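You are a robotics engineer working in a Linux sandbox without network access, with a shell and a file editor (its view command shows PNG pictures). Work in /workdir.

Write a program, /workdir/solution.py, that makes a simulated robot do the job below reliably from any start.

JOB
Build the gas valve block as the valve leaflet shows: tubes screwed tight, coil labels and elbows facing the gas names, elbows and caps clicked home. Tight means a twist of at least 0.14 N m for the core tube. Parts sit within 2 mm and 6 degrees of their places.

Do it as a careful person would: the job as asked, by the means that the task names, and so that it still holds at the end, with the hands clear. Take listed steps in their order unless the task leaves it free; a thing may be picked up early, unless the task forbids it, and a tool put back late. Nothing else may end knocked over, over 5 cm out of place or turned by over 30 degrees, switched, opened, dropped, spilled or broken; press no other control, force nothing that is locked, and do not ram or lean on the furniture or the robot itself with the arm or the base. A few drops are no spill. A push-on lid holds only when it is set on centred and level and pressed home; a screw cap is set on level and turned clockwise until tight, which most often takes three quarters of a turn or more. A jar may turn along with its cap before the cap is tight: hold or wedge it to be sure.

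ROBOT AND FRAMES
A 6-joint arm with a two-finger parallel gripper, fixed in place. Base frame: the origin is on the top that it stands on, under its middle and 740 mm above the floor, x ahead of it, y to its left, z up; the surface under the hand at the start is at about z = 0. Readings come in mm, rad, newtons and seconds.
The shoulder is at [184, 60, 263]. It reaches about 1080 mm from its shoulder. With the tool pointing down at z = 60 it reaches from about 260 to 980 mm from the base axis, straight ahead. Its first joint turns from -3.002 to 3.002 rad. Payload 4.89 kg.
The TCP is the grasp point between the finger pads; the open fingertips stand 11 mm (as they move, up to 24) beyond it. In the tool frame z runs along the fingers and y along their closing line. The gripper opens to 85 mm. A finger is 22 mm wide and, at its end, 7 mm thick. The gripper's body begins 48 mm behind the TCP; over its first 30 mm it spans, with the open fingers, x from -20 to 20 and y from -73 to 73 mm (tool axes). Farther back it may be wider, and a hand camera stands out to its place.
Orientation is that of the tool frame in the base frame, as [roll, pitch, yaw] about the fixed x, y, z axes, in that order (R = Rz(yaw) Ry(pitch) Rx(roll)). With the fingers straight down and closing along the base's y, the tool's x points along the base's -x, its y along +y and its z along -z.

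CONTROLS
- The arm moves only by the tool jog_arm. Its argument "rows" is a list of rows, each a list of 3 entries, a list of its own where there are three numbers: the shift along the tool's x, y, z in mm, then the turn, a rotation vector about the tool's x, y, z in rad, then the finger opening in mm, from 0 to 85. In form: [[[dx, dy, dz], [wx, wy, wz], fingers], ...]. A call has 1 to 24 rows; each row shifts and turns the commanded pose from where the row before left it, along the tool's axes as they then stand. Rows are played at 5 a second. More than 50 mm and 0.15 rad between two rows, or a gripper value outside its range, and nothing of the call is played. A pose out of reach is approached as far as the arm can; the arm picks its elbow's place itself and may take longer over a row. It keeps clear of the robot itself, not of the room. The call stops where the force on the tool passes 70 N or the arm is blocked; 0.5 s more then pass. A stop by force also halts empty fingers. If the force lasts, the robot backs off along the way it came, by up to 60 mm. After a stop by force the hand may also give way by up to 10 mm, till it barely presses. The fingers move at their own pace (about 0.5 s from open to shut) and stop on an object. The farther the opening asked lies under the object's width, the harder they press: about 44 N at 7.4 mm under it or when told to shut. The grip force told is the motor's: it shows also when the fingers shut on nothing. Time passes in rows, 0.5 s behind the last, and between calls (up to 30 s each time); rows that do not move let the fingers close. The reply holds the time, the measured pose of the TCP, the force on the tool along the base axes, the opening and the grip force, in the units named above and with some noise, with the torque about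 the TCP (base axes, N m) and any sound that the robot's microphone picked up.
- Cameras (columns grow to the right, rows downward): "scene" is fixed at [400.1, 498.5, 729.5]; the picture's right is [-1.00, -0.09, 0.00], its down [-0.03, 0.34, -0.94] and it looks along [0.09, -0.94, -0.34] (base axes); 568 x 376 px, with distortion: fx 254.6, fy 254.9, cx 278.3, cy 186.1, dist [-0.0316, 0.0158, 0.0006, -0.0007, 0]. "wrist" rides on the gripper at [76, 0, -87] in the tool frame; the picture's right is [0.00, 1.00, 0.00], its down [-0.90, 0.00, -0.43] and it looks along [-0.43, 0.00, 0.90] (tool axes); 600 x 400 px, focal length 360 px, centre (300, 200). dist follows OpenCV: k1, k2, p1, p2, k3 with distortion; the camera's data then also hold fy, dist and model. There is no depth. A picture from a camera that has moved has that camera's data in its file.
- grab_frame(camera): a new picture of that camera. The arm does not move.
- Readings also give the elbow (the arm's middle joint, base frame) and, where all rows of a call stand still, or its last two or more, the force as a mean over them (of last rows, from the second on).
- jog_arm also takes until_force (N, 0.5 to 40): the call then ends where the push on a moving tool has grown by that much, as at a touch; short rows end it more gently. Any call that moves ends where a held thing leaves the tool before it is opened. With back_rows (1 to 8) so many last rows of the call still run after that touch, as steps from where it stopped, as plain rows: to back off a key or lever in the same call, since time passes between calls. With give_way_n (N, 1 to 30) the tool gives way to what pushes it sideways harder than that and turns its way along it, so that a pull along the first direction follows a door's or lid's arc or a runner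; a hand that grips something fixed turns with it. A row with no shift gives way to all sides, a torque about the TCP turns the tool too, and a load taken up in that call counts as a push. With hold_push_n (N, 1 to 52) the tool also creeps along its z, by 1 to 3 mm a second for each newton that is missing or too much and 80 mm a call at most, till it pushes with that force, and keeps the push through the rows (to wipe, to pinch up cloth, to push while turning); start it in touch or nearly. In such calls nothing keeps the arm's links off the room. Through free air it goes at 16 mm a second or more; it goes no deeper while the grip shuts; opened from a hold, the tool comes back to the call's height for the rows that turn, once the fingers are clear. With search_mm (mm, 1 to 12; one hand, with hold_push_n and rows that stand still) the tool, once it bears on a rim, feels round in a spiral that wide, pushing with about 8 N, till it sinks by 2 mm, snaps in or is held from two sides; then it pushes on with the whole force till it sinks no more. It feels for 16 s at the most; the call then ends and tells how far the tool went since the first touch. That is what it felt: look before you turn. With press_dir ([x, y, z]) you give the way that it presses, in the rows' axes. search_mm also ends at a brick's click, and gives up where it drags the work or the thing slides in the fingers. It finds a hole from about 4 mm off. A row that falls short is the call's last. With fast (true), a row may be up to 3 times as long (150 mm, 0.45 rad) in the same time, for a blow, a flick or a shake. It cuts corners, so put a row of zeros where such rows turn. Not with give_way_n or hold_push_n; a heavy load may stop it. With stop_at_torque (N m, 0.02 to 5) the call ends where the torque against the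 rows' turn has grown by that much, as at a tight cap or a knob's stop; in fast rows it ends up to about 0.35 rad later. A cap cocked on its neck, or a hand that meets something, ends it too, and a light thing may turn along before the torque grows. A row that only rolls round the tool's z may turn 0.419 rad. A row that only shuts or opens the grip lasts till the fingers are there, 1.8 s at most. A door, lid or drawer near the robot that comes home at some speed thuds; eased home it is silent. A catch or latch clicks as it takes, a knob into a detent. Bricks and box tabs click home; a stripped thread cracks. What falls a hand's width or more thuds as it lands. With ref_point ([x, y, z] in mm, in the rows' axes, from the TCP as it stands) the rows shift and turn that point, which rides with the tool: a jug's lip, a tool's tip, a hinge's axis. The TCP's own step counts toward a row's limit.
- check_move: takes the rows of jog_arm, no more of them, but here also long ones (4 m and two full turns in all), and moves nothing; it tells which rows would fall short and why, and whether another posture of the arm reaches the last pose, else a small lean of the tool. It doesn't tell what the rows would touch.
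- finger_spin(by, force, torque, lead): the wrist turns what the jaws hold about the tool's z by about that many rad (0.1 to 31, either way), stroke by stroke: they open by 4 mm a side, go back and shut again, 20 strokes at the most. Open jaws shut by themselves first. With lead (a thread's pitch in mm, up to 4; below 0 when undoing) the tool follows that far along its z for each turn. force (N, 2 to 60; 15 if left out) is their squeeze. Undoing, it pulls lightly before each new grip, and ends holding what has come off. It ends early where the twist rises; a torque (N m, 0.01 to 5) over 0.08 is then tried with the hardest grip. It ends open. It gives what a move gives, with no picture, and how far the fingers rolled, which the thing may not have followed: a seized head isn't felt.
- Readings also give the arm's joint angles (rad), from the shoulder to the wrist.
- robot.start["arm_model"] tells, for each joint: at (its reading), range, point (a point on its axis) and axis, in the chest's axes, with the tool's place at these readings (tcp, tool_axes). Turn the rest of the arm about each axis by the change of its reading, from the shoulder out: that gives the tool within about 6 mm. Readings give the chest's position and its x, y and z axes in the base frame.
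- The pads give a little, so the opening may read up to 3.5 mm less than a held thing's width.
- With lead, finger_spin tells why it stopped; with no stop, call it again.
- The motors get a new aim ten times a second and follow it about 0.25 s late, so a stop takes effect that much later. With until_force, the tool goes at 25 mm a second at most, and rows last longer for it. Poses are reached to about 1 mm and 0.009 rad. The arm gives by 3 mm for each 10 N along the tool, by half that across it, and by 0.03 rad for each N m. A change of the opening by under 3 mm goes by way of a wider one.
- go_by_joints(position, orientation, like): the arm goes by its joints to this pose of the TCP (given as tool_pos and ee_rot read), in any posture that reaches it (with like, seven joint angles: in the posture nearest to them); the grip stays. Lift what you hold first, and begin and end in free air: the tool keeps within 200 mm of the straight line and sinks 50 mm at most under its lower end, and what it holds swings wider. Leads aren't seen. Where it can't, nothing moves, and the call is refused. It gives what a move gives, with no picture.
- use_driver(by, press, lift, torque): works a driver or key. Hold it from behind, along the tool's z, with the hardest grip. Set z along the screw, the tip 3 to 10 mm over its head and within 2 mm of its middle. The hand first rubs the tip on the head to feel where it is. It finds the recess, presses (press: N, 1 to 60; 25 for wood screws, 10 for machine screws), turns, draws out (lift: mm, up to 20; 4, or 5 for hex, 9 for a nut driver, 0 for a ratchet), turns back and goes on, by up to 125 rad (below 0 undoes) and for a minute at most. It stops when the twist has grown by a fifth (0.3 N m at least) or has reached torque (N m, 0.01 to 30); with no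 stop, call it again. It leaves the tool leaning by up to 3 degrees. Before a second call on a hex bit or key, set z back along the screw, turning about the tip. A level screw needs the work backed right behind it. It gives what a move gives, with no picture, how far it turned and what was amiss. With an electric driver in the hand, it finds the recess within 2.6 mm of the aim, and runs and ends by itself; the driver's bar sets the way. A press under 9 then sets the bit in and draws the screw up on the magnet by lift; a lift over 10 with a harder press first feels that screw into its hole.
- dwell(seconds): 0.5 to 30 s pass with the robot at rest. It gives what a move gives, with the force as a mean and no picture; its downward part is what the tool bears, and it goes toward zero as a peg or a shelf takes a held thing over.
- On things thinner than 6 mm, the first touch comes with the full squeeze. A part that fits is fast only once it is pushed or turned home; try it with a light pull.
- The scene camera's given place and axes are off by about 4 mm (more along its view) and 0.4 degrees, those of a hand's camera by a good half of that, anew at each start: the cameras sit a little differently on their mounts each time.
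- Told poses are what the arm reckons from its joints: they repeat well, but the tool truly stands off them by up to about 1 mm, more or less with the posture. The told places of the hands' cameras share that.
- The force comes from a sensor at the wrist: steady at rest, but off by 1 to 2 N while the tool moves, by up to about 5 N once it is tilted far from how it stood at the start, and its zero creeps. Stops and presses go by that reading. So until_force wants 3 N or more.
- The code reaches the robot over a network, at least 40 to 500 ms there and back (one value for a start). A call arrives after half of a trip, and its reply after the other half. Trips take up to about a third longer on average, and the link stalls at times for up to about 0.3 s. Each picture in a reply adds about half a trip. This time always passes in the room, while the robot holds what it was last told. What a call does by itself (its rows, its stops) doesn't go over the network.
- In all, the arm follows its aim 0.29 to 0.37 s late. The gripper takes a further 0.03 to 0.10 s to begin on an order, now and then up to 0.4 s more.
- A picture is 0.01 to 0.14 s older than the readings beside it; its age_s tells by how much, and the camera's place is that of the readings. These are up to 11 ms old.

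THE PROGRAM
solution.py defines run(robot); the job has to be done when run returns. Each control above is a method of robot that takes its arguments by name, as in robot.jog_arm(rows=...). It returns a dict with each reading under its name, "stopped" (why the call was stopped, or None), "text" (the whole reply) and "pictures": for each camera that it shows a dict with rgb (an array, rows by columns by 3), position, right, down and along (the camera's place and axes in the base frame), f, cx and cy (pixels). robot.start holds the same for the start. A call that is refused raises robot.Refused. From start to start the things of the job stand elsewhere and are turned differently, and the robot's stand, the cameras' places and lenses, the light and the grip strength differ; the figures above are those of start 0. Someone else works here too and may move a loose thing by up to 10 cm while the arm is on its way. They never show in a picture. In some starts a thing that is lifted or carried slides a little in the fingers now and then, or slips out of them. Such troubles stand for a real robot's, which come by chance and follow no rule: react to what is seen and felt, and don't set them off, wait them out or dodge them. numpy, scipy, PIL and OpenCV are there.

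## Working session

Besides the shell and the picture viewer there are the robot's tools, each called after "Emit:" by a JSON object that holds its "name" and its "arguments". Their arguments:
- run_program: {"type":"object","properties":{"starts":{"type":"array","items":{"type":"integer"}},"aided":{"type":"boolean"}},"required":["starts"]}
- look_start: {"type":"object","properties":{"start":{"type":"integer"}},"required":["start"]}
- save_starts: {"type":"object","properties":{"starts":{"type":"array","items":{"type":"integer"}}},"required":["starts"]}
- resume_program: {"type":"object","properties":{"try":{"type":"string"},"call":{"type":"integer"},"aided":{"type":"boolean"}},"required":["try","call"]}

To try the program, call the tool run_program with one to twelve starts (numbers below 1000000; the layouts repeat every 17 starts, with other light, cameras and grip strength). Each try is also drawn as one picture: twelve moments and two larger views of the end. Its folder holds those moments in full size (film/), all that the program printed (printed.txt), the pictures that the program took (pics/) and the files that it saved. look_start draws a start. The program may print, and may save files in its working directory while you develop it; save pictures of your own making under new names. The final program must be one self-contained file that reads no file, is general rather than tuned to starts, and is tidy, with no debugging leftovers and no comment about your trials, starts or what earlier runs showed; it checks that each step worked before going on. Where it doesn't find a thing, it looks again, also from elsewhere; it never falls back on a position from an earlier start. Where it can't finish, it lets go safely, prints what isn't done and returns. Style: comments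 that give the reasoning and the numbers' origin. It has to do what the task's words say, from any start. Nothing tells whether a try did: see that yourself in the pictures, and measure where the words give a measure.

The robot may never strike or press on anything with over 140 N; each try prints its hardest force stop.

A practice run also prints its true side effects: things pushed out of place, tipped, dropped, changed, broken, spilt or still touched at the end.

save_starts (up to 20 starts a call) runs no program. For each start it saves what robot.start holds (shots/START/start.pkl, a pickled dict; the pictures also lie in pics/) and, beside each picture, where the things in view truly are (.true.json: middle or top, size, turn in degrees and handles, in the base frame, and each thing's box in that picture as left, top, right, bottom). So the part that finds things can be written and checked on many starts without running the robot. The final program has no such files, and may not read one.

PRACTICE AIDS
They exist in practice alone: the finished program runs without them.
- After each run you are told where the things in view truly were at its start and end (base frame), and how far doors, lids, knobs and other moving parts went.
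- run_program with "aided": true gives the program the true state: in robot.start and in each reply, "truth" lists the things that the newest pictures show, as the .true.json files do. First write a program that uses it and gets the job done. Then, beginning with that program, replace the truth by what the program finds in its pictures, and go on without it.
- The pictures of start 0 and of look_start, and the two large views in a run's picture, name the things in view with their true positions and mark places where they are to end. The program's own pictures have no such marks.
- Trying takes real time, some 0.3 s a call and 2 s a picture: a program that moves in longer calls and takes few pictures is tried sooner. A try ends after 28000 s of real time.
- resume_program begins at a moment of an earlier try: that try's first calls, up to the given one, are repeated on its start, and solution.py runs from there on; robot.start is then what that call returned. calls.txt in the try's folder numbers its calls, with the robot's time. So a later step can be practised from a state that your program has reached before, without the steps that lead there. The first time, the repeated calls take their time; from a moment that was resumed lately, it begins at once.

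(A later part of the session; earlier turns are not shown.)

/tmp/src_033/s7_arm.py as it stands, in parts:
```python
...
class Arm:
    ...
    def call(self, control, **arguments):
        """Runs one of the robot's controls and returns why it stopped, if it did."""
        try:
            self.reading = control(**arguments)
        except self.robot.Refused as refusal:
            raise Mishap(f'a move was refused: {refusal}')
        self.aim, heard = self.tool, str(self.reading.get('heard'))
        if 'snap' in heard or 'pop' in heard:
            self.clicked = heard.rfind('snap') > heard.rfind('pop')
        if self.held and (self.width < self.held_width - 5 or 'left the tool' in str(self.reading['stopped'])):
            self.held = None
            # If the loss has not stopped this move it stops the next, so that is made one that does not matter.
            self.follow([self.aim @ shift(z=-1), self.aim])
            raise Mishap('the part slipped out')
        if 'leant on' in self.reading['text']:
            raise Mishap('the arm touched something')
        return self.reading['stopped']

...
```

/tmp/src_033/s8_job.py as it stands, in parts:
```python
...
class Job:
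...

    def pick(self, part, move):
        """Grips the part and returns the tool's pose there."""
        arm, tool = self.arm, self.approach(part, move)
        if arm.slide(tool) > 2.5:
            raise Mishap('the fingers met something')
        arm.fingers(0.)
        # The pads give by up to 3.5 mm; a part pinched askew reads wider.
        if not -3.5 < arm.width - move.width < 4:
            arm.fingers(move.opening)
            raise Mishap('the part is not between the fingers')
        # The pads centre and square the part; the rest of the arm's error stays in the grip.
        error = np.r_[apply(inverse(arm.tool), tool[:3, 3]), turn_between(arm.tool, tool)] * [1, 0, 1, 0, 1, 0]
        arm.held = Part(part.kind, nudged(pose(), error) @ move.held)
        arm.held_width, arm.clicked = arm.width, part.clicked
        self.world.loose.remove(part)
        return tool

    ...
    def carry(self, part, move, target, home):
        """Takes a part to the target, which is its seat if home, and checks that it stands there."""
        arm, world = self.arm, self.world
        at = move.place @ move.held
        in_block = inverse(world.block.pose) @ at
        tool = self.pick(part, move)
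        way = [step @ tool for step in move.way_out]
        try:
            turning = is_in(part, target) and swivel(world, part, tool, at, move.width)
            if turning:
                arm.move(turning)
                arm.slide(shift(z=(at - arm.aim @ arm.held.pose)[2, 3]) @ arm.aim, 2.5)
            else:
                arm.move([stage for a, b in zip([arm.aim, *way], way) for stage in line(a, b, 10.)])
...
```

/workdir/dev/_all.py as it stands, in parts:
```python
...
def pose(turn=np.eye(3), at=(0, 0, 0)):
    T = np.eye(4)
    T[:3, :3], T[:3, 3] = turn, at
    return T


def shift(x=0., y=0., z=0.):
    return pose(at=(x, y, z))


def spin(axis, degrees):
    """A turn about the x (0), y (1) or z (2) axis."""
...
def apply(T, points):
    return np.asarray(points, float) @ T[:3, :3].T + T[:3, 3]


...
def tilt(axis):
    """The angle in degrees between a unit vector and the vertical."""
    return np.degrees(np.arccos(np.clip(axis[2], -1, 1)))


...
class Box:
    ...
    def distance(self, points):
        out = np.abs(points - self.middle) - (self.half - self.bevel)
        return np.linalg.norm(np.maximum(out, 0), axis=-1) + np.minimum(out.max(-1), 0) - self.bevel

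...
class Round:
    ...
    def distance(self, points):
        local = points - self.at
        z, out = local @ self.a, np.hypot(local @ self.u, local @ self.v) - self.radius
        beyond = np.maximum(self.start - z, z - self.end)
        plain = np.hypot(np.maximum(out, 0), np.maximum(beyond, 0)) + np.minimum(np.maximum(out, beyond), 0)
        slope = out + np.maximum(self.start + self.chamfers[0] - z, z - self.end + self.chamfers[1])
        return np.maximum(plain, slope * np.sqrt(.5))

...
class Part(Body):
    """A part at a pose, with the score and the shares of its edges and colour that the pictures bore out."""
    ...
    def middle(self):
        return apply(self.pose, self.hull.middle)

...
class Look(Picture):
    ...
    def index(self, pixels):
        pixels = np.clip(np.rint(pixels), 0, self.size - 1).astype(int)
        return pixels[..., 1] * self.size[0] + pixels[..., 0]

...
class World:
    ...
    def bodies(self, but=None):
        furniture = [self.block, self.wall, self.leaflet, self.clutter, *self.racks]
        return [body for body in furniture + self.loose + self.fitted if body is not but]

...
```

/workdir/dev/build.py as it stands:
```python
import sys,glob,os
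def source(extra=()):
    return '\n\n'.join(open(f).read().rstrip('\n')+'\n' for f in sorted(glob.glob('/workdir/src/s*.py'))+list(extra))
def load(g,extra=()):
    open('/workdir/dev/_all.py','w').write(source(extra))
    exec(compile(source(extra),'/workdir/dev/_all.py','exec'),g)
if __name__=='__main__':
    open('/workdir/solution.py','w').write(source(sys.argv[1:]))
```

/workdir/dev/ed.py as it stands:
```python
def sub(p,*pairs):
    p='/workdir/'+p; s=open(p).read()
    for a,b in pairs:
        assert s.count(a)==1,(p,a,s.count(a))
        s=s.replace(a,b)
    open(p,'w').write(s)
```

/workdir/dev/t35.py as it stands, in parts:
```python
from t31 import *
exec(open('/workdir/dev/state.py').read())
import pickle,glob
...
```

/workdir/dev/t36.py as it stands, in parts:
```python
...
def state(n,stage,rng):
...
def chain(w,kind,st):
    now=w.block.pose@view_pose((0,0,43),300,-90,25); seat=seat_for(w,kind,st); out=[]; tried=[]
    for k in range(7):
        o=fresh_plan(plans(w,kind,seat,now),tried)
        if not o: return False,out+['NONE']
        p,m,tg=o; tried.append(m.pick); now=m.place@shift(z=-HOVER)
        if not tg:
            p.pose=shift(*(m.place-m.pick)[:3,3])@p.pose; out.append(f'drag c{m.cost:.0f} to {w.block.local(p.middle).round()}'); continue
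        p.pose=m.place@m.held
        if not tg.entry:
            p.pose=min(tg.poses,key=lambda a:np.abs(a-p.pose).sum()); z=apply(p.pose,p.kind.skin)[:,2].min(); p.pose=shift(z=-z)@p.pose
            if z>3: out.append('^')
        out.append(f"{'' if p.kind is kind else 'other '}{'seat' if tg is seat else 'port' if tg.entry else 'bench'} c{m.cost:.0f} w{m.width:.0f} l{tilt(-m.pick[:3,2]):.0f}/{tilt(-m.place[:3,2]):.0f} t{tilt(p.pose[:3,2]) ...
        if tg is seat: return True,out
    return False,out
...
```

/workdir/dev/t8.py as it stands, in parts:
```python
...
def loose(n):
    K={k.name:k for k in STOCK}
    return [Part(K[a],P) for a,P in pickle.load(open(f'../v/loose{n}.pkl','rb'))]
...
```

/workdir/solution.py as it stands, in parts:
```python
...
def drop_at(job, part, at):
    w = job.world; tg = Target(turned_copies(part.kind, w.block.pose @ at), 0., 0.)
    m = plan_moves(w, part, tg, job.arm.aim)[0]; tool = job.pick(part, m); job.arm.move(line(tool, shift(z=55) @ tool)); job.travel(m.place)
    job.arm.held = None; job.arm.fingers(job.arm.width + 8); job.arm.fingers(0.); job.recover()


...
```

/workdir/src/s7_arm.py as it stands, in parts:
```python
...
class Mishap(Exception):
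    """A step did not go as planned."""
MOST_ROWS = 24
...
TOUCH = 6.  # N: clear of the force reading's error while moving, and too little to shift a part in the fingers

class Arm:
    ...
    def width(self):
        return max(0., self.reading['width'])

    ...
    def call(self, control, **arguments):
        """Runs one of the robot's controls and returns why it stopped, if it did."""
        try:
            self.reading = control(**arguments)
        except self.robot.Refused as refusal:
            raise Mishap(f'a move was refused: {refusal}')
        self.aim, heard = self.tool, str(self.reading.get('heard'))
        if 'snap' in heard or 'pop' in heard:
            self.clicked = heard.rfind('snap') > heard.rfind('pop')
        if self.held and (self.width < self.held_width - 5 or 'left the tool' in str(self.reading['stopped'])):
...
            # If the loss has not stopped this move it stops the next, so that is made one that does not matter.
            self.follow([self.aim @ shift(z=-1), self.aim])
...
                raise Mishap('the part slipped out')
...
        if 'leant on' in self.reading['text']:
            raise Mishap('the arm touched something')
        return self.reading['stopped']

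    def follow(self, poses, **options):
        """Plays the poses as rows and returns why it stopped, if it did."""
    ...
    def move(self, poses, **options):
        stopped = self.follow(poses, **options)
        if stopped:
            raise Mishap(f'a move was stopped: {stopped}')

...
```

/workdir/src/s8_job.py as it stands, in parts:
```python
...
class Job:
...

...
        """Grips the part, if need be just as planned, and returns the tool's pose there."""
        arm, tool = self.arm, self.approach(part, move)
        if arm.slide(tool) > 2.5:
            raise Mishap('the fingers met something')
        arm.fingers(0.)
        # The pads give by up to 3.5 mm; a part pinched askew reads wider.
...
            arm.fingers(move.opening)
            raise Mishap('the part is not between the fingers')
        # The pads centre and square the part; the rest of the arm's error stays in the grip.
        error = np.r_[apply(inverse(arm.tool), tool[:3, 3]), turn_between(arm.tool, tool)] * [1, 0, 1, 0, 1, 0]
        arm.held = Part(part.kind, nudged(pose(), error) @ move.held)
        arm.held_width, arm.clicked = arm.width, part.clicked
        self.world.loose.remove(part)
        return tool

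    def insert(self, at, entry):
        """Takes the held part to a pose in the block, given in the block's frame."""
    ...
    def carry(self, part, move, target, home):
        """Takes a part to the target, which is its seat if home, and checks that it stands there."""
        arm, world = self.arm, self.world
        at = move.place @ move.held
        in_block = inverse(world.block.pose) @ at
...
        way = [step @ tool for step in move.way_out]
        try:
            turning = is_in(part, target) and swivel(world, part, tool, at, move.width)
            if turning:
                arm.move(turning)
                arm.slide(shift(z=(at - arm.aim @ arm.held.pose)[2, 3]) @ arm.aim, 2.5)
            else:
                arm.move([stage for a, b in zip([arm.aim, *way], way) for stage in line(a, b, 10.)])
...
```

Emit:
{"name": "resume_program", "arguments": {"try": "035_start205", "call": 225, "aided": true}}

```text
start 205: the program ran to its end; ended at 1767 s after 855 calls; force stops 0; side effects: none; picture: runs/037_start205/film.png
truly, at the start (base frame, mm): valve plunger middle [448.0, 857.0, 20.0], turned -64.0 degrees; valve coil middle [118.0, 427.0, 17.0], turned 63.0 degrees; valve plunger middle [385.0, 819.0, 20.0], turned -49.0 degrees; valve coil middle [410.0, 329.0, 17.0], turned 102.0 degrees; valve plunger middle [183.0, 583.0, 20.0], turned -96.0 degrees; valve coil middle [181.0, 501.0, 17.0], turned -141.0 degrees; core tube middle [383.0, 604.0, 30.0], turned 3.0 degrees; coil cap middle [341.0, 136.0, 6.0], turned 179.0 degrees; green hose elbow middle [426.0, 944.0, 8.0], turned -16.0 degrees; core tube middle [153.0, 648.0, 30.0], turned -132.0 degrees; coil cap middle [406.0, 269.0, 6.0], turned 130.0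 degrees; red hose elbow middle [448.0, 734.0, 8.0], turned 67.0 degrees; core tube middle [412.0, 699.0, 30.0], turned 23.0 degrees; coil cap middle [151.0, 242.0, 6.0], turned -62.0 degrees; blue hose elbow middle [262.0, 892.0, 9.0], turned -47.0 degrees; coil rack middle [290.0, 315.0, 8.0], turned -90.0 degrees
truly, at the end (base frame, mm): valve coil middle [118.0, 427.0, 17.0], turned 63.0 degrees; valve coil middle [181.0, 501.0, 17.0], turned -141.0 degrees; coil cap middle [341.0, 136.0, 6.0], turned 179.0 degrees; green hose elbow middle [426.0, 944.0, 8.0], turned -16.0 degrees; coil cap middle [406.0, 269.0, 6.0], turned 130.0 degrees; red hose elbow middle [124.0, 641.0, 8.0], turned 120.0 degrees; coil cap middle [151.0, 242.0, 6.0], turned -62.0 degrees; blue hose elbow middle [262.0, 892.0, 9.0], turned -47.0 degrees; plunger rack middle [253.0, 779.0, 10.0], turned -93.0 degrees; gas manifold middle [289.0, 550.0, 22.0], turned -90.0 degrees; coil rack middle [290.0, 315.0, 8.0], turned -90.0 degrees; valve leaflet middle [564.0, 508.0, 133.0], turned -91.0 degrees
32.5 20 30 opening 48.5 w 35.7 35.7 moved 3.3 turned 18
32.5 -20 30 opening 48.5 w 36.1 36.1 moved 1.6 turned 15
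32.5 30 30 opening 48.5 w 23.9 23.9 GONE
32.5 30 45 opening 48.5 w 35.7 35.7 GONE
32.5 -30 30 opening 48.5 w 36.5 36.5 GONE
32.5 -30 45 the part is not where it was
32.5 40 30 opening 48.5 w 24.3 24.3 GONE
32.5 40 45 opening 48.5 w 33.8 33.8 GONE
32.5 -40 30 opening 48.5 w 36.1 36.1 GONE
32.5 -40 45 opening 48.5 w 35.7 35.7 GONE
31 20 30 opening 47 w 32.7 32.7 moved 3.3 turned 20
31 -20 30 opening 47 w 32.7 32.7 moved 2.9 turned 16
31 30 30 opening 47 w 23.9 23.9 GONE
31 30 45 opening 47 w 32.3 32.3 moved 0.2 turned 15
31 -30 30 opening 47 w 32.3 32.3 GONE
31 -30 45 opening 47 w 23.9 24.3 GONE
31 40 30 opening 47 w 23.9 23.9 GONE
31 40 45 opening 47 w 23.6 23.6 GONE
31 -40 30 opening 47 w 16.0 16.0 GONE
31 -40 45 opening 47 w 23.9 23.6 GONE
Not done: green elbow (green), red elbow (red), blue elbow (blue), coil (green), coil (red), coil (blue), cap (green), cap (red), cap (blue)
calls 855 cpu 47 MB 284
```

```bash
cd /workdir; export OMP_NUM_THREADS=1; grep -h -B3 "MISHAP the part slipped" runs/02[0-3]*/log.txt | grep -E "jog" | grep -v INJECT | cut -c1-190 | head -24; cat > /tmp/e6.py <<'EOF'
import sys; sys.path.insert(0,'/workdir/dev')
from ed import sub
sub('src/s7_arm.py',
("""TOUCH = 6.""","""THINNEST = 4.  # mm: the opening reads more on any part, be it only an elbow's stem
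TOUCH = 6."""),
("""            self.held = None
            # If the loss has not stopped this move it stops the next, so that is made one that does not matter.
            self.follow([self.aim @ shift(z=-1), self.aim])
            raise Mishap('the part slipped out')
""","""            held, self.held = self.held, None
            # If the loss has not stopped this move it stops the next, so that is made one that does not matter.
            self.follow([self.aim @ shift(z=-1), self.aim])
            if self.width < THINNEST:
                raise Mishap('the part slipped out')
            self.held, self.held_width = held, self.width
            raise Mishap('the part has turned in the fingers')
"""))
sub('src/s8_job.py',
("""    def pick(self, part, move):
        \"\"\"Grips the part and returns the tool's pose there.\"\"\"
""","""    def pick(self, part, move, squarely):
        \"\"\"Grips the part, if need be just as planned, and returns the tool's pose there.\"\"\"
"""),
("""        if not -3.5 < arm.width - move.width < 4:
""","""        if arm.width < THINNEST or squarely and not -3.5 < arm.width - move.width < 4:
"""),
("tool = self.pick(part, move)","tool = self.pick(part, move, squarely=target.entry > 0)"))
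EOF
python /tmp/e6.py; sed -i 's/job.pick(part, m)/job.pick(part, m, True)/' dev/resume.py; sed -n '/def carry/,/def over/p' src/s8_job.py
```

```text
        #170 t395 jog 2  -> [-289.7  118.4   47.2] F[0.3 0.3 0.5] w17.3  
      #171 t397 jog 6  -> [-289.5  118.2  101.7] F[-0.2 -0.5 -0.3] w0.0  
        #113 t153 jog 2  -> [-323.  -114.7   46.7] F[ 0.4 -1.   0.4] w11.6  
      #114 t155 jog 6  -> [-323.2 -114.7  101.9] F[ 0.4 -0.9 -0.4] w0.0  
      #267 t651 jog 6  -> [-41.7  74.3  94.7] F[ 0.   0.4 -0.4] w18.4  
        #269 t653 jog 22  -> [-34.7  53.7 210.5] F[-0.3  0.2  0.2] w0.0 stopped in row 9: the held thing left the tool thud
      #322 t783 jog 6  -> [ -74.2 -128.7   95.2] F[-0.2  0.2 -1.1] w32.1  
        #324 t787 jog 19  -> [-73.6 -32.9 209.9] F[-0.3 -0.2  0.3] w0.0 stopped in row 14: the held thing left the tool thud
      #239 t613 jog 6  -> [-129.3  103.3   83.5] F[-0.2 -0.1 -0.8] w32.5  
        #241 t617 jog 13  -> [   8.7 -295.4   54.1] F[-0.3 -0.4 -0.2] w0.0  
      #197 t471 jog 6  -> [-362.4  102.6  101.6] F[-0.7 -0.2  0. ] w16.3  
        #199 t472 jog 12  -> [-361.4  103.   101. ] F[-0.2 -0.5 -0.1] w0.0 stopped in row 2: the held thing left the tool 
      #425 t950 jog 6  -> [  99.6 -120.3   96.4] F[ 0.   0.3 -1.7] w31.8  
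        #427 t953 jog 8  -> [-14.4  -7.9 155.2] F[ 0.6  0.3 -0.6] w0.0 stopped in row 8: the held thing left the tool thud
        #98 t164 jog 2  -> [-59.7 -34.5 111.1] F[-0.9 -0.8 -0.2] w20.5  
        #99 t166 jog 2  -> [-59.3 -34.  111.8] F[-0.3  0.1 -0.2] w0.0  
        #143 t267 jog 2  -> [-66.5  17.7 127.7] F[-0.5  0.   0.5] w25.1  
        #144 t269 jog 2  -> [-66.6  17.7 127.7] F[-0.4  0.2  0.6] w0.0  
        #292 t829 jog 2  -> [  5.4 -31.7 149.2] F[ 0.5 -1.7  0.2] w24.0  
        #293 t831 jog 2  -> [  5.4 -31.7 149.1] F[ 0.7 -1.7  0.2] w0.0  
        #419 t1117 jog 2  -> [-66.9  21.3 153.8] F[-0.6  0.   0.6] w40.5  
        #420 t1118 jog 2  -> [-66.9  21.3 153.8] F[-0.4  0.4  0.8] w0.0  
        #271 t700 jog 2  -> [ -27.2 -262.2   52.8] F[0.6 1.3 0.8] w40.3  
        #272 t702 jog 2  -> [ -27.2 -262.2   52.8] F[0.5 1.1 0.9] w0.0  
    def carry(self, part, move, target, home):
        """Takes a part to the target, which is its seat if home, and checks that it stands there."""
        arm, world = self.arm, self.world
        at = move.place @ move.held
        in_block = inverse(world.block.pose) @ at
        tool = self.pick(part, move, squarely=target.entry > 0)
        way = [step @ tool for step in move.way_out]
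        try:
            turning = is_in(part, target) and swivel(world, part, tool, at, move.width)
            if turning:
                arm.move(turning)
                arm.slide(shift(z=(at - arm.aim @ arm.held.pose)[2, 3]) @ arm.aim, 2.5)
            else:
                arm.move([stage for a, b in zip([arm.aim, *way], way) for stage in line(a, b, 10.)])
                if target.entry:
                    self.insert(in_block, target.entry)
                else:
                    self.set_down([shift(z=up) @ at @ inverse(arm.held.pose) for up in (25, 0)])
            if home and part.kind in CLICKS and not arm.clicked:
                arm.press(24)
        except Mishap:
            if arm.held:
                self.set_down(way[::-1] + [tool])
                self.let_go()
            raise
        part = self.let_go()
        if target.entry:
            part.pose = world.block.pose @ in_block
            there = self.sight_seated(part, [self.look()])
        else:
            part.pose = shift(z=-apply(part.pose, part.kind.skin)[:, 2].min()) @ part.pose
            there = not world.recheck([self.look()], [part])
        if not there:
            raise Mishap('the part does not stand where it was put')

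    def over(self, part, height, opening):
```

```bash
cd /workdir; export OMP_NUM_THREADS=1; cat > /tmp/e7.py <<'EOF'
import sys; sys.path.insert(0,'/workdir/dev')
from ed import sub
sub('src/s8_job.py',
("""        # The pads give by up to 3.5 mm; a part pinched askew reads wider.
        if arm.width < THINNEST or squarely and not -3.5 < arm.width - move.width < 4:
""","""        # The pads give by up to 3.5 mm. A part pinched askew reads wider, or rolls round to half the width.
        least, most = (move.width - 3.5, move.width + 4) if squarely else (.45 * move.width, move.opening - 3)
        if not least < arm.width < most:
"""))
EOF
python /tmp/e7.py; cd dev; python - <<'EOF'
s=open('t36.py').read()
a=s.index("        if not tg:"); b=s.index("        p.pose=m.place@m.held")
open('t36.py','w').write(s[:a]+s[b:])
EOF
cat > t45.py <<'EOF'
from t36 import *
# far parts
for seed in range(int(sys.argv[1]),int(sys.argv[2])):
    rng=np.random.default_rng(seed); n=[103,113,100][seed%3]
    w,kind,st,src,rest=state(n,[2,2,0,2,1,2,3,4][seed%8],rng)
    for q in rest: w.loose.remove(q)
    for _ in range(9999):
        p=apply(w.block.pose,(rng.uniform(-500,-200),rng.uniform(-250,220),0)); r=np.hypot(*p[:2])
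        part=Part(kind,shift(p[0],p[1],0)@spin(2,rng.random()*360)@kind.rests[rng.integers(2)])
        if 1000<r<1090 and min(b.distance(part.middle[None])[0] for b in w.bodies())>45: break
    else: continue
    w.loose.append(part); t0=time.time(); tl=tilt(part.pose[:3,2]); ok,out=chain(w,kind,st)
    print(seed,n,'OK  ' if ok else 'FAIL',kind.name,f't{tl:.0f} r{r:.0f} {time.time()-t0:.0f}s',*out[:4],sep=' | ',flush=True)
EOF
timeout 560 python t45.py 0 20 > /tmp/a0 2>&1 & timeout 560 python t45.py 20 40 > /tmp/a1 2>&1; wait; cat /tmp/a0 /tmp/a1 | cut -c1-170
```

```text
0 | 103 | OK   | blue elbow | t90 r1008 1s | bench c11 w31 l30/30 t90 | seat c13 w32 l45/45 t0
1 | 113 | OK   | red elbow | t90 r1073 14s | bench c13 w32 l45/45 t90 | port c11 w32 l45/45 t0 | seat c4 w16 l0/0 t0
2 | 100 | OK   | plunger | t0 r1075 3s | bench c9 w12 l46/46 t0 | seat c3 w12 l0/0 t0
3 | 103 | OK   | blue elbow | t90 r1064 18s | bench c11 w32 l45/45 t90 | port c12 w32 l45/45 t0 | seat c10 w16 l0/0 t0
4 | 113 | OK   | core tube | t100 r1048 6s | bench c9 w28 l35/35 t100 | seat c12 w17 l40/60 t0
5 | 100 | OK   | blue elbow | t90 r1058 13s | bench c14 w31 l45/45 t90 | port c12 w32 l30/60 t0 | seat c7 w16 l30/30 t0
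6 | 103 | OK   | coil | t0 r1031 3s | seat c8 w39 l30/30 t0
7 | 113 | FAIL | cap | t0 r1072 5s | NONE
8 | 100 | OK   | blue elbow | t90 r1030 11s | port c12 w32 l30/60 t0 | seat c5 w16 l15/15 t0
9 | 103 | OK   | red elbow | t90 r1017 7s | bench c8 w32 l30/30 t90 | port c12 w32 l45/45 t0 | seat c4 w16 l0/0 t0
10 | 113 | FAIL | plunger | t90 r1080 3s | NONE
11 | 100 | OK   | green elbow | t90 r1036 2s | bench c13 w32 l45/45 t90 | seat c17 w32 l60/30 t0
12 | 103 | OK   | core tube | t100 r1046 5s | bench c10 w28 l39/39 t100 | seat c11 w17 l39/60 t0
13 | 113 | OK   | blue elbow | t90 r1053 2s | bench c10 w32 l30/30 t90 | seat c14 w32 l45/45 t0
14 | 100 | OK   | coil | t180 r1058 22s | bench c5 w32 l45/8 t127 | bench c5 w32 l37/37 t53 | seat c5 w32 l23/30 t0
15 | 103 | OK   | cap | t0 r1040 0s | seat c15 w22 l45/45 t0
16 | 113 | OK   | red elbow | t90 r1021 9s | port c12 w32 l45/45 t0 | seat c5 w16 l15/15 t0
17 | 100 | OK   | blue elbow | t90 r1058 1s | bench c19 w31 l45/45 t90 | seat c14 w32 l45/45 t0
18 | 103 | OK   | plunger | t90 r1034 4s | bench c14 w12 l30/30 t90 | seat c15 w12 l60/30 t0
19 | 113 | OK   | red elbow | t90 r1035 12s | bench c9 w32 l30/30 t90 | port c11 w32 l45/45 t0 | seat c4 w16 l0/0 t0
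20 | 100 | OK   | core tube | t0 r1034 2s | seat c5 w17 l30/30 t0
21 | 103 | OK   | green elbow | t90 r1073 6s | bench c14 w32 l45/45 t90 | seat c14 w32 l45/45 t0
22 | 113 | OK   | coil | t180 r1024 6s | bench c10 w39 l30/60 t90 | seat c12 w39 l45/45 t0
23 | 100 | OK   | cap | t0 r1005 0s | seat c11 w22 l30/30 t0
24 | 103 | OK   | red elbow | t90 r1045 17s | bench c9 w32 l30/30 t90 | port c12 w32 l45/45 t0 | seat c4 w16 l0/0 t0
25 | 113 | FAIL | red elbow | t90 r1082 5s | NONE
26 | 100 | OK   | plunger | t0 r1032 0s | seat c6 w12 l30/30 t0
27 | 103 | OK   | green elbow | t90 r1076 8s | bench c17 w31 l45/45 t90 | seat c14 w32 l45/45 t0
28 | 113 | OK   | core tube | t100 r1053 3s | bench c9 w28 l36/36 t100 | seat c12 w17 l39/60 t0
29 | 100 | OK   | blue elbow | t90 r1062 7s | bench c19 w31 l45/45 t90 | seat c15 w32 l60/30 t0
30 | 103 | OK   | coil | t180 r1006 5s | bench c10 w39 l30/60 t90 | seat c12 w39 l45/45 t0
31 | 113 | OK   | cap | t90 r1053 12s | bench c13 w22 l45/45 t90 | ^ | bench c11 w22 l60/30 t0 | seat c8 w22 l0/0 t0
32 | 100 | OK   | blue elbow | t90 r1022 3s | bench c11 w32 l45/45 t90 | seat c13 w32 l45/45 t0
33 | 103 | OK   | blue elbow | t90 r1029 0s | seat c14 w32 l45/45 t0
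34 | 113 | OK   | plunger | t0 r1067 5s | bench c7 w12 l45/45 t0 | seat c3 w12 l0/0 t0
35 | 100 | FAIL | green elbow | t90 r1074 6s | NONE
36 | 103 | OK   | core tube | t100 r1075 1s | bench c11 w28 l50/50 t100 | seat c12 w17 l39/60 t0
37 | 113 | FAIL | green elbow | t90 r1073 5s | NONE
38 | 100 | OK   | coil | t180 r1077 19s | bench c9 w32 l48/21 t127 | bench c4 w32 l37/37 t53 | seat c4 w32 l23/30 t0
39 | 103 | OK   | cap | t0 r1002 0s | seat c11 w22 l30/30 t0
```

```bash
cd /workdir; python dev/build.py; awk 'length>120' solution.py | wc -l; grep -nE "INJECT|_S\[|pickle|truth" solution.py | wc -l; cp solution.py /tmp/solution_038.py; cp -r src /tmp/src_038
```

```text
0
0
```

Emit:
{"name": "run_program", "arguments": {"starts": [222,212,213,214,215,216,217,218]}}

```text
start 222: the program ran to its end; ended at 1173 s after 589 calls; force stops 0; side effects: none; picture: runs/038_start222/film.png
truly, at the start (base frame, mm): valve coil middle [118.0, 427.0, 17.0], turned 63.0 degrees; valve coil middle [410.0, 329.0, 17.0], turned 102.0 degrees; valve plunger middle [183.0, 583.0, 20.0], turned -96.0 degrees; valve coil middle [181.0, 501.0, 17.0], turned -141.0 degrees; core tube middle [383.0, 604.0, 30.0], turned 3.0 degrees; coil cap middle [341.0, 136.0, 6.0], turned 179.0 degrees; green hose elbow middle [426.0, 944.0, 8.0], turned -16.0 degrees; core tube middle [153.0, 648.0, 30.0], turned -132.0 degrees; coil cap middle [406.0, 269.0, 6.0], turned 130.0 degrees; red hose elbow middle [448.0, 734.0, 8.0], turned 67.0 degrees; core tube middle [412.0, 699.0, 30.0], turned 23.0 degrees; coil cap middle [151.0, 242.0, 6.0], turned -62.0 degrees; blue hose elbow middle [262.0, 892.0, 9.0], turned -47.0 degrees; gas manifold middle [290.0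, 550.0, 22.0], turned -90.0 degrees; plunger rack middle [253.0, 779.0, 10.0], turned -93.0 degrees; coil rack middle [290.0, 315.0, 8.0], turned -90.0 degrees
truly, at the end (base frame, mm): valve coil middle [312.0, 483.0, 72.0], turned -90.0 degrees; valve coil middle [312.0, 549.0, 72.0], turned -90.0 degrees; valve coil middle [313.0, 615.0, 72.0], turned -90.0 degrees; core tube middle [307.0, 615.0, 67.0], turned 3.0 degrees; coil cap middle [307.0, 549.0, 96.0], turned -129.0 degrees; green hose elbow middle [257.0, 615.0, 46.0], turned -90.0 degrees; core tube middle [306.0, 483.0, 67.0], turned -150.0 degrees; coil cap middle [307.0, 615.0, 96.0], turned 171.0 degrees; red hose elbow middle [257.0, 549.0, 46.0], turned -89.0 degrees; core tube middle [307.0, 549.0, 67.0], turned 40.0 degrees; coil cap middle [306.0, 483.0, 96.0], turned -53.0 degrees; blue hose elbow middle [256.0, 483.0, 46.0], turned -90.0 degrees; gas manifold middle [289.0, 549.0, 22.0], turned -90.0 degrees; coil rack middle [290.0, 315.0, 8.0], turned -90.0 degrees; plunger rack middle [253.0, 779.0, 10.0], turned -93.0 degrees; valve leaflet middle [564.0, 508.0, 133.0], turned -91.0 degrees
core tube, green station: the part does not stand where it was put
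green elbow, green station: the part does not stand where it was put
coil, red station: the part slipped out
The valve block is built.

start 212: the program ran to its end; ended at 1231 s after 565 calls; force stops 0; side effects: none; picture: runs/038_start212/film.png
truly, at the start (base frame, mm): valve plunger middle [671.0, -423.0, 20.0], turned 163.0 degrees; valve coil middle [250.0, -155.0, 17.0], turned 170.0 degrees; valve plunger middle [494.0, -411.0, 20.0], turned 50.0 degrees; valve coil middle [454.0, -169.0, 17.0], turned -87.0 degrees; valve plunger middle [518.0, -116.0, 20.0], turned -64.0 degrees; valve coil middle [202.0, -281.0, 22.0], turned -33.0 degrees; core tube middle [876.0, -385.0, 30.0], turned 42.0 degrees; coil cap middle [350.0, -181.0, 6.0], turned 147.0 degrees; green hose elbow middle [885.0, -436.0, 8.0], turned 75.0 degrees; core tube middle [696.0, -161.0, 30.0], turned 34.0 degrees; coil cap middle [122.0, -290.0, 6.0], turned 23.0 degrees; red hose elbow middle [753.0, -425.0, 8.0], turned -99.0 degrees; core tube middle [850.0, -223.0, 30.0], turned 34.0 degrees; coil cap middle [424.0, -391.0, 6.0], turned 66.0 degrees; blue hose elbow middle [619.0, -401.0, 9.0], turned 73.0 degrees; gas manifold middle [500.0, -290.0, 22.0], turned -180.0 degrees
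truly, at the end (base frame, mm): valve coil middle [433.0, -312.0, 72.0], turned 178.0 degrees; valve coil middle [565.0, -313.0, 72.0], turned 180.0 degrees; valve coil middle [499.0, -313.0, 72.0], turned 180.0 degrees; core tube middle [433.0, -307.0, 67.0], turned 32.0 degrees; coil cap middle [565.0, -307.0, 96.0], turned 163.0 degrees; green hose elbow middle [566.0, -257.0, 46.0], turned -180.0 degrees; core tube middle [565.0, -307.0, 67.0], turned 20.0 degrees; coil cap middle [433.0, -307.0, 96.0], turned 65.0 degrees; red hose elbow middle [500.0, -257.0, 46.0], turned 180.0 degrees; core tube middle [499.0, -307.0, 67.0], turned -42.0 degrees; coil cap middle [499.0, -307.0, 96.0], turned 83.0 degrees; blue hose elbow middle [433.0, -257.0, 46.0], turned -179.0 degrees; gas manifold middle [499.0, -289.0, 22.0], turned 180.0 degrees; coil rack middle [265.0, -290.0, 8.0], turned 180.0 degrees; plunger rack middle [735.0, -290.0, 10.0], turned -180.0 degrees; valve leaflet middle [509.0, -545.0, 133.0], turned -180.0 degrees
core tube, green station: the part slipped out
coil, blue station: the part slipped out
The valve block is built.

start 213: the program ran to its end; ended at 1036 s after 460 calls; force stops 0; side effects: none; picture: runs/038_start213/film.png
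truly, at the start (base frame, mm): valve plunger middle [690.0, -101.0, 20.0], turned 75.0 degrees; valve coil middle [214.0, -307.0, 22.0], turned 71.0 degrees; valve plunger middle [524.0, -205.0, 20.0], turned 159.0 degrees; valve coil middle [280.0, -413.0, 17.0], turned -79.0 degrees; valve plunger middle [782.0, -154.0, 20.0], turned 75.0 degrees; valve coil middle [430.0, -392.0, 17.0], turned -170.0 degrees; core tube middle [789.0, -407.0, 30.0], turned 55.0 degrees; coil cap middle [489.0, -400.0, 6.0], turned -16.0 degrees; green hose elbow middle [689.0, -172.0, 8.0], turned 22.0 degrees; core tube middle [601.0, -198.0, 30.0], turned 70.0 degrees; coil cap middle [363.0, -166.0, 6.0], turned -90.0 degrees; red hose elbow middle [844.0, -266.0, 8.0], turned -158.0 degrees; core tube middle [873.0, -326.0, 30.0], turned -172.0 degrees; coil cap middle [577.0, -146.0, 6.0], turned -139.0 degrees; blue hose elbow middle [894.0, -268.0, 9.0], turned -87.0 degrees; gas manifold middle [500.0, -290.0, 22.0], turned -180.0 degrees
truly, at the end (base frame, mm): valve coil middle [434.0, -312.0, 72.0], turned -180.0 degrees; valve coil middle [500.0, -312.0, 72.0], turned -180.0 degrees; valve coil middle [566.0, -312.0, 72.0], turned -180.0 degrees; core tube middle [500.0, -307.0, 67.0], turned 46.0 degrees; coil cap middle [434.0, -307.0, 96.0], turned -15.0 degrees; green hose elbow middle [566.0, -256.0, 46.0], turned -180.0 degrees; core tube middle [566.0, -306.0, 67.0], turned 57.0 degrees; coil cap middle [500.0, -307.0, 96.0], turned -84.0 degrees; red hose elbow middle [500.0, -256.0, 46.0], turned -179.0 degrees; core tube middle [434.0, -307.0, 67.0], turned 176.0 degrees; coil cap middle [566.0, -306.0, 96.0], turned -146.0 degrees; blue hose elbow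 middle [434.0, -257.0, 46.0], turned -179.0 degrees; gas manifold middle [500.0, -289.0, 22.0], turned -180.0 degrees; coil rack middle [258.0, -295.0, 8.0], turned 179.0 degrees; plunger rack middle [735.0, -290.0, 10.0], turned -180.0 degrees; valve leaflet middle [441.0, -556.0, 133.0], turned 179.0 degrees
The valve block is built.

start 214: the program ran to its end; ended at 1230 s after 667 calls; force stops 0; side effects: none; picture: runs/038_start214/film.png
truly, at the start (base frame, mm): valve plunger middle [492.0, 805.0, 20.0], turned 68.0 degrees; valve coil middle [294.0, 268.0, 22.0], turned -48.0 degrees; valve plunger middle [178.0, 750.0, 20.0], turned -163.0 degrees; valve coil middle [158.0, 421.0, 17.0], turned 112.0 degrees; valve plunger middle [108.0, 699.0, 20.0], turned -144.0 degrees; valve coil middle [400.0, 450.0, 17.0], turned 99.0 degrees; core tube middle [439.0, 795.0, 30.0], turned -135.0 degrees; coil cap middle [185.0, 283.0, 6.0], turned 46.0 degrees; green hose elbow middle [385.0, 661.0, 8.0], turned -169.0 degrees; core tube middle [396.0, 549.0, 30.0], turned -67.0 degrees; coil cap middle [366.0, 314.0, 11.0], turned -161.0 degrees; red hose elbow middle [173.0, 624.0, 8.0], turned 38.0 degrees; core tube middle [434.0, 894.0, 30.0], turned 24.0 degrees; coil cap middle [152.0, 499.0, 6.0], turned -178.0 degrees; blue hose elbow middle [153.0, 582.0, 9.0], turned -69.0 degrees; gas manifold middle [290.0, 550.0, 22.0], turned -90.0 degrees
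truly, at the end (base frame, mm): valve coil middle [312.0, 483.0, 72.0], turned -90.0 degrees; valve coil middle [313.0, 549.0, 72.0], turned -90.0 degrees; valve coil middle [313.0, 615.0, 72.0], turned -90.0 degrees; core tube middle [307.0, 483.0, 67.0], turned 96.0 degrees; coil cap middle [307.0, 549.0, 96.0], turned 60.0 degrees; green hose elbow middle [257.0, 615.0, 46.0], turned -89.0 degrees; core tube middle [308.0, 615.0, 67.0], turned -48.0 degrees; coil cap middle [307.0, 483.0, 96.0], turned -133.0 degrees; red hose elbow middle [257.0, 549.0, 46.0], turned -90.0 degrees; core tube middle [307.0, 549.0, 67.0], turned 23.0 degrees; coil cap middle [308.0, 615.0, 96.0], turned 171.0 degrees; blue hose elbow middle [256.0, 483.0, 46.0], turned -91.0 degrees; gas manifold middle [289.0, 549.0, 22.0], turned -90.0 degrees; coil rack middle [295.0, 306.0, 8.0], turned -90.0 degrees; valve leaflet middle [542.0, 543.0, 133.0], turned -89.0 degrees; plunger rack middle [290.0, 785.0, 10.0], turned -90.0 degrees
plunger, blue station: the part slipped out
core tube, red station: the part slipped out
core tube, blue station: the part does not stand where it was put
green elbow, green station: the part is not between the fingers
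The valve block is built.

start 215: the program ran to its end; ended at 1105 s after 459 calls; force stops 0; side effects: none; picture: runs/038_start215/film.png
truly, at the start (base frame, mm): valve plunger middle [133.0, 907.0, 20.0], turned -42.0 degrees; valve coil middle [59.0, 477.0, 17.0], turned 166.0 degrees; valve plunger middle [23.0, 813.0, 20.0], turned 64.0 degrees; valve coil middle [108.0, 630.0, 17.0], turned 109.0 degrees; valve plunger middle [123.0, 977.0, 20.0], turned 65.0 degrees; valve coil middle [119.0, 306.0, 17.0], turned -110.0 degrees; core tube middle [142.0, 846.0, 30.0], turned 50.0 degrees; coil cap middle [121.0, 511.0, 6.0], turned 92.0 degrees; green hose elbow middle [57.0, 738.0, 8.0], turned -32.0 degrees; core tube middle [117.0, 565.0, 30.0], turned -159.0 degrees; coil cap middle [365.0, 602.0, 6.0], turned -165.0 degrees; red hose elbow middle [449.0, 898.0, 8.0], turned -58.0 degrees; core tube middle [347.0, 776.0, 30.0], turned -46.0 degrees; coil cap middle [274.0, 237.0, 6.0], turned -90.0 degrees; blue hose elbow middle [407.0, 941.0, 9.0], turned -7.0 degrees
truly, at the end (base frame, mm): valve coil middle [263.0, 649.0, 72.0], turned -90.0 degrees; valve coil middle [264.0, 716.0, 72.0], turned -90.0 degrees; valve coil middle [263.0, 584.0, 72.0], turned -90.0 degrees; core tube middle [257.0, 583.0, 67.0], turned 31.0 degrees; coil cap middle [258.0, 715.0, 96.0], turned 90.0 degrees; green hose elbow middle [208.0, 716.0, 46.0], turned -90.0 degrees; core tube middle [258.0, 649.0, 67.0], turned -173.0 degrees; coil cap middle [257.0, 583.0, 96.0], turned -164.0 degrees; red hose elbow middle [207.0, 650.0, 46.0], turned -90.0 degrees; core tube middle [258.0, 715.0, 67.0], turned -37.0 degrees; coil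 cap middle [258.0, 649.0, 96.0], turned -54.0 degrees; blue hose elbow middle [207.0, 584.0, 46.0], turned -90.0 degrees; gas manifold middle [240.0, 650.0, 22.0], turned -90.0 degrees; coil rack middle [292.0, 406.0, 8.0], turned -93.0 degrees; plunger rack middle [255.0, 876.0, 10.0], turned -92.0 degrees; valve leaflet middle [498.0, 641.0, 133.0], turned -91.0 degrees
The valve block is built.

start 216: the program ran to its end; ended at 1160 s after 548 calls; force stops 0; side effects: none; picture: runs/038_start216/film.png
truly, at the start (base frame, mm): valve plunger middle [348.0, 720.0, 20.0], turned -59.0 degrees; valve coil middle [40.0, 563.0, 17.0], turned 170.0 degrees; valve plunger middle [361.0, 930.0, 20.0], turned -98.0 degrees; valve coil middle [43.0, 487.0, 17.0], turned 57.0 degrees; valve plunger middle [53.0, 622.0, 20.0], turned 76.0 degrees; valve coil middle [128.0, 212.0, 17.0], turned 177.0 degrees; core tube middle [127.0, 623.0, 30.0], turned 103.0 degrees; coil cap middle [351.0, 462.0, 6.0], turned -89.0 degrees; green hose elbow middle [67.0, 849.0, 8.0], turned -71.0 degrees; core tube middle [209.0, 931.0, 30.0], turned -5.0 degrees; coil cap middle [299.0, 232.0, 6.0], turned 61.0 degrees; red hose elbow middle [104.0, 782.0, 8.0], turned -47.0 degrees; core tube middle [95.0, 736.0, 30.0], turned -131.0 degrees; coil cap middle [102.0, 380.0, 6.0], turned 52.0 degrees; blue hose elbow middle [361.0, 527.0, 9.0], turned 52.0 degrees; gas manifold middle [240.0, 600.0, 22.0], turned -90.0 degrees
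truly, at the end (base frame, mm): valve coil middle [263.0, 665.0, 72.0], turned -91.0 degrees; valve coil middle [262.0, 599.0, 72.0], turned -91.0 degrees; valve coil middle [262.0, 533.0, 72.0], turned -89.0 degrees; core tube middle [257.0, 665.0, 67.0], turned 91.0 degrees; coil cap middle [256.0, 599.0, 96.0], turned -75.0 degrees; green hose elbow middle [207.0, 665.0, 46.0], turned -90.0 degrees; core tube middle [256.0, 533.0, 67.0], turned -14.0 degrees; coil cap middle [256.0, 533.0, 96.0], turned 91.0 degrees; red hose elbow middle [206.0, 600.0, 46.0], turned -90.0 degrees; core tube middle [256.0, 599.0, 67.0], turned -154.0 degrees; coil cap middle [257.0, 665.0, 96.0], turned 51.0 degrees; blue hose elbow middle [206.0, 534.0, 46.0], turned -91.0 degrees; gas manifold middle [238.0, 599.0, 22.0], turned -90.0 degrees; coil rack middle [240.0, 365.0, 8.0], turned -90.0 degrees; plunger rack middle [240.0, 835.0, 10.0], turned -90.0 degrees; valve leaflet middle [492.0, 649.0, 133.0], turned -92.0 degrees
green elbow, green station: a move was stopped: stopped in row 2: the held thing left the tool; the commanded pose is now the measured one
The valve block is built.

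start 217: the program ran to its end; ended at 988 s after 488 calls; force stops 0; side effects: none; picture: runs/038_start217/film.png
truly, at the start (base frame, mm): valve plunger middle [897.0, -238.0, 20.0], turned -66.0 degrees; valve coil middle [225.0, -333.0, 22.0], turned 112.0 degrees; valve plunger middle [617.0, -173.0, 20.0], turned -36.0 degrees; valve coil middle [356.0, -390.0, 17.0], turned 154.0 degrees; valve plunger middle [654.0, -173.0, 20.0], turned 157.0 degrees; valve coil middle [485.0, -188.0, 17.0], turned 56.0 degrees; core tube middle [751.0, -188.0, 30.0], turned 80.0 degrees; coil cap middle [346.0, -168.0, 6.0], turned -138.0 degrees; green hose elbow middle [816.0, -143.0, 8.0], turned -156.0 degrees; core tube middle [864.0, -349.0, 30.0], turned 178.0 degrees; coil cap middle [574.0, -164.0, 6.0], turned 164.0 degrees; red hose elbow middle [659.0, -106.0, 8.0], turned -146.0 degrees; core tube middle [455.0, -408.0, 30.0], turned -138.0 degrees; coil cap middle [288.0, -284.0, 11.0], turned 57.0 degrees; blue hose elbow middle [836.0, -421.0, 9.0], turned 95.0 degrees; gas manifold middle [500.0, -290.0, 22.0], turned -180.0 degrees
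truly, at the end (base frame, mm): valve coil middle [434.0, -313.0, 72.0], turned -180.0 degrees; valve coil middle [500.0, -313.0, 72.0], turned -180.0 degrees; valve coil middle [566.0, -313.0, 72.0], turned 180.0 degrees; core tube middle [500.0, -308.0, 67.0], turned 64.0 degrees; coil cap middle [500.0, -308.0, 96.0], turned -129.0 degrees; green hose elbow middle [566.0, -258.0, 46.0], turned -180.0 degrees; core tube middle [434.0, -307.0, 67.0], turned 166.0 degrees; coil cap middle [566.0, -308.0, 96.0], turned 150.0 degrees; red hose elbow middle [500.0, -257.0, 46.0], turned 180.0 degrees; core tube middle [566.0, -308.0, 67.0], turned -120.0 degrees; coil cap middle [434.0, -307.0, 96.0], turned 76.0 degrees; blue hose elbow middle [434.0, -257.0, 46.0], turned 180.0 degrees; gas manifold middle [500.0, -290.0, 22.0], turned 180.0 degrees; coil rack middle [260.0, -273.0, 8.0], turned 176.0 degrees; valve leaflet middle [500.0, -540.0, 133.0], turned 180.0 degrees; plunger rack middle [744.0, -294.0, 10.0], turned 179.0 degrees
red elbow, red station: the part is not where it was
The valve block is built.

start 218: the program ran to its end; ended at 1132 s after 494 calls; force stops 0; side effects: none; picture: runs/038_start218/film.png
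truly, at the start (base frame, mm): valve coil middle [101.0, 342.0, 17.0], turned 163.0 degrees; valve plunger middle [370.0, 559.0, 20.0], turned -39.0 degrees; valve coil middle [366.0, 674.0, 17.0], turned 12.0 degrees; valve coil middle [303.0, 284.0, 22.0], turned -10.0 degrees; core tube middle [111.0, 950.0, 30.0], turned 72.0 degrees; coil cap middle [48.0, 438.0, 6.0], turned 8.0 degrees; green hose elbow middle [296.0, 736.0, 16.0], turned 177.0 degrees; core tube middle [316.0, 982.0, 30.0], turned 92.0 degrees; coil cap middle [131.0, 521.0, 6.0], turned -109.0 degrees; red hose elbow middle [315.0, 633.0, 8.0], turned 0.0 degrees; core tube middle [129.0, 661.0, 30.0], turned 100.0 degrees; coil cap middle [349.0, 506.0, 6.0], turned -134.0 degrees; blue hose elbow middle [325.0, 583.0, 9.0], turned -163.0 degrees; valve leaflet middle [509.0, 615.0, 133.0], turned -92.0 degrees; coil rack middle [240.0, 365.0, 8.0], turned -90.0 degrees; gas manifold middle [240.0, 600.0, 22.0], turned -90.0 degrees
truly, at the end (base frame, mm): valve coil middle [263.0, 600.0, 72.0], turned -90.0 degrees; valve coil middle [263.0, 666.0, 72.0], turned -90.0 degrees; valve coil middle [263.0, 534.0, 72.0], turned -90.0 degrees; core tube middle [257.0, 600.0, 67.0], turned 66.0 degrees; coil cap middle [258.0, 666.0, 96.0], turned 0.0 degrees; green hose elbow middle [207.0, 666.0, 46.0], turned -91.0 degrees; core tube middle [257.0, 534.0, 67.0], turned 92.0 degrees; coil cap middle [257.0, 600.0, 96.0], turned -123.0 degrees; red hose elbow middle [207.0, 600.0, 46.0], turned -89.0 degrees; core tube middle [258.0, 666.0, 67.0], turned 99.0 degrees; coil cap middle [257.0, 534.0, 96.0], turned -117.0 degrees; blue hose elbow middle [207.0, 534.0, 46.0], turned -90.0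 degrees; gas manifold middle [239.0, 600.0, 22.0], turned -90.0 degrees; coil rack middle [240.0, 365.0, 8.0], turned -90.0 degrees; plunger rack middle [240.0, 835.0, 10.0], turned -90.0 degrees; valve leaflet middle [509.0, 615.0, 133.0], turned -92.0 degrees
The valve block is built.
```

```bash
cd /workdir; cmp solution.py /tmp/solution_038.py && echo same; wc -l solution.py; ls runs | tail -20
```

```text
same
2164 solution.py
033_start198
034_start204
034_start205
034_start206
034_start207
034_start208
034_start209
034_start210
034_start211
035_start205
036_start205
037_start205
038_start212
038_start213
038_start214
038_start215
038_start216
038_start217
038_start218
038_start222
```

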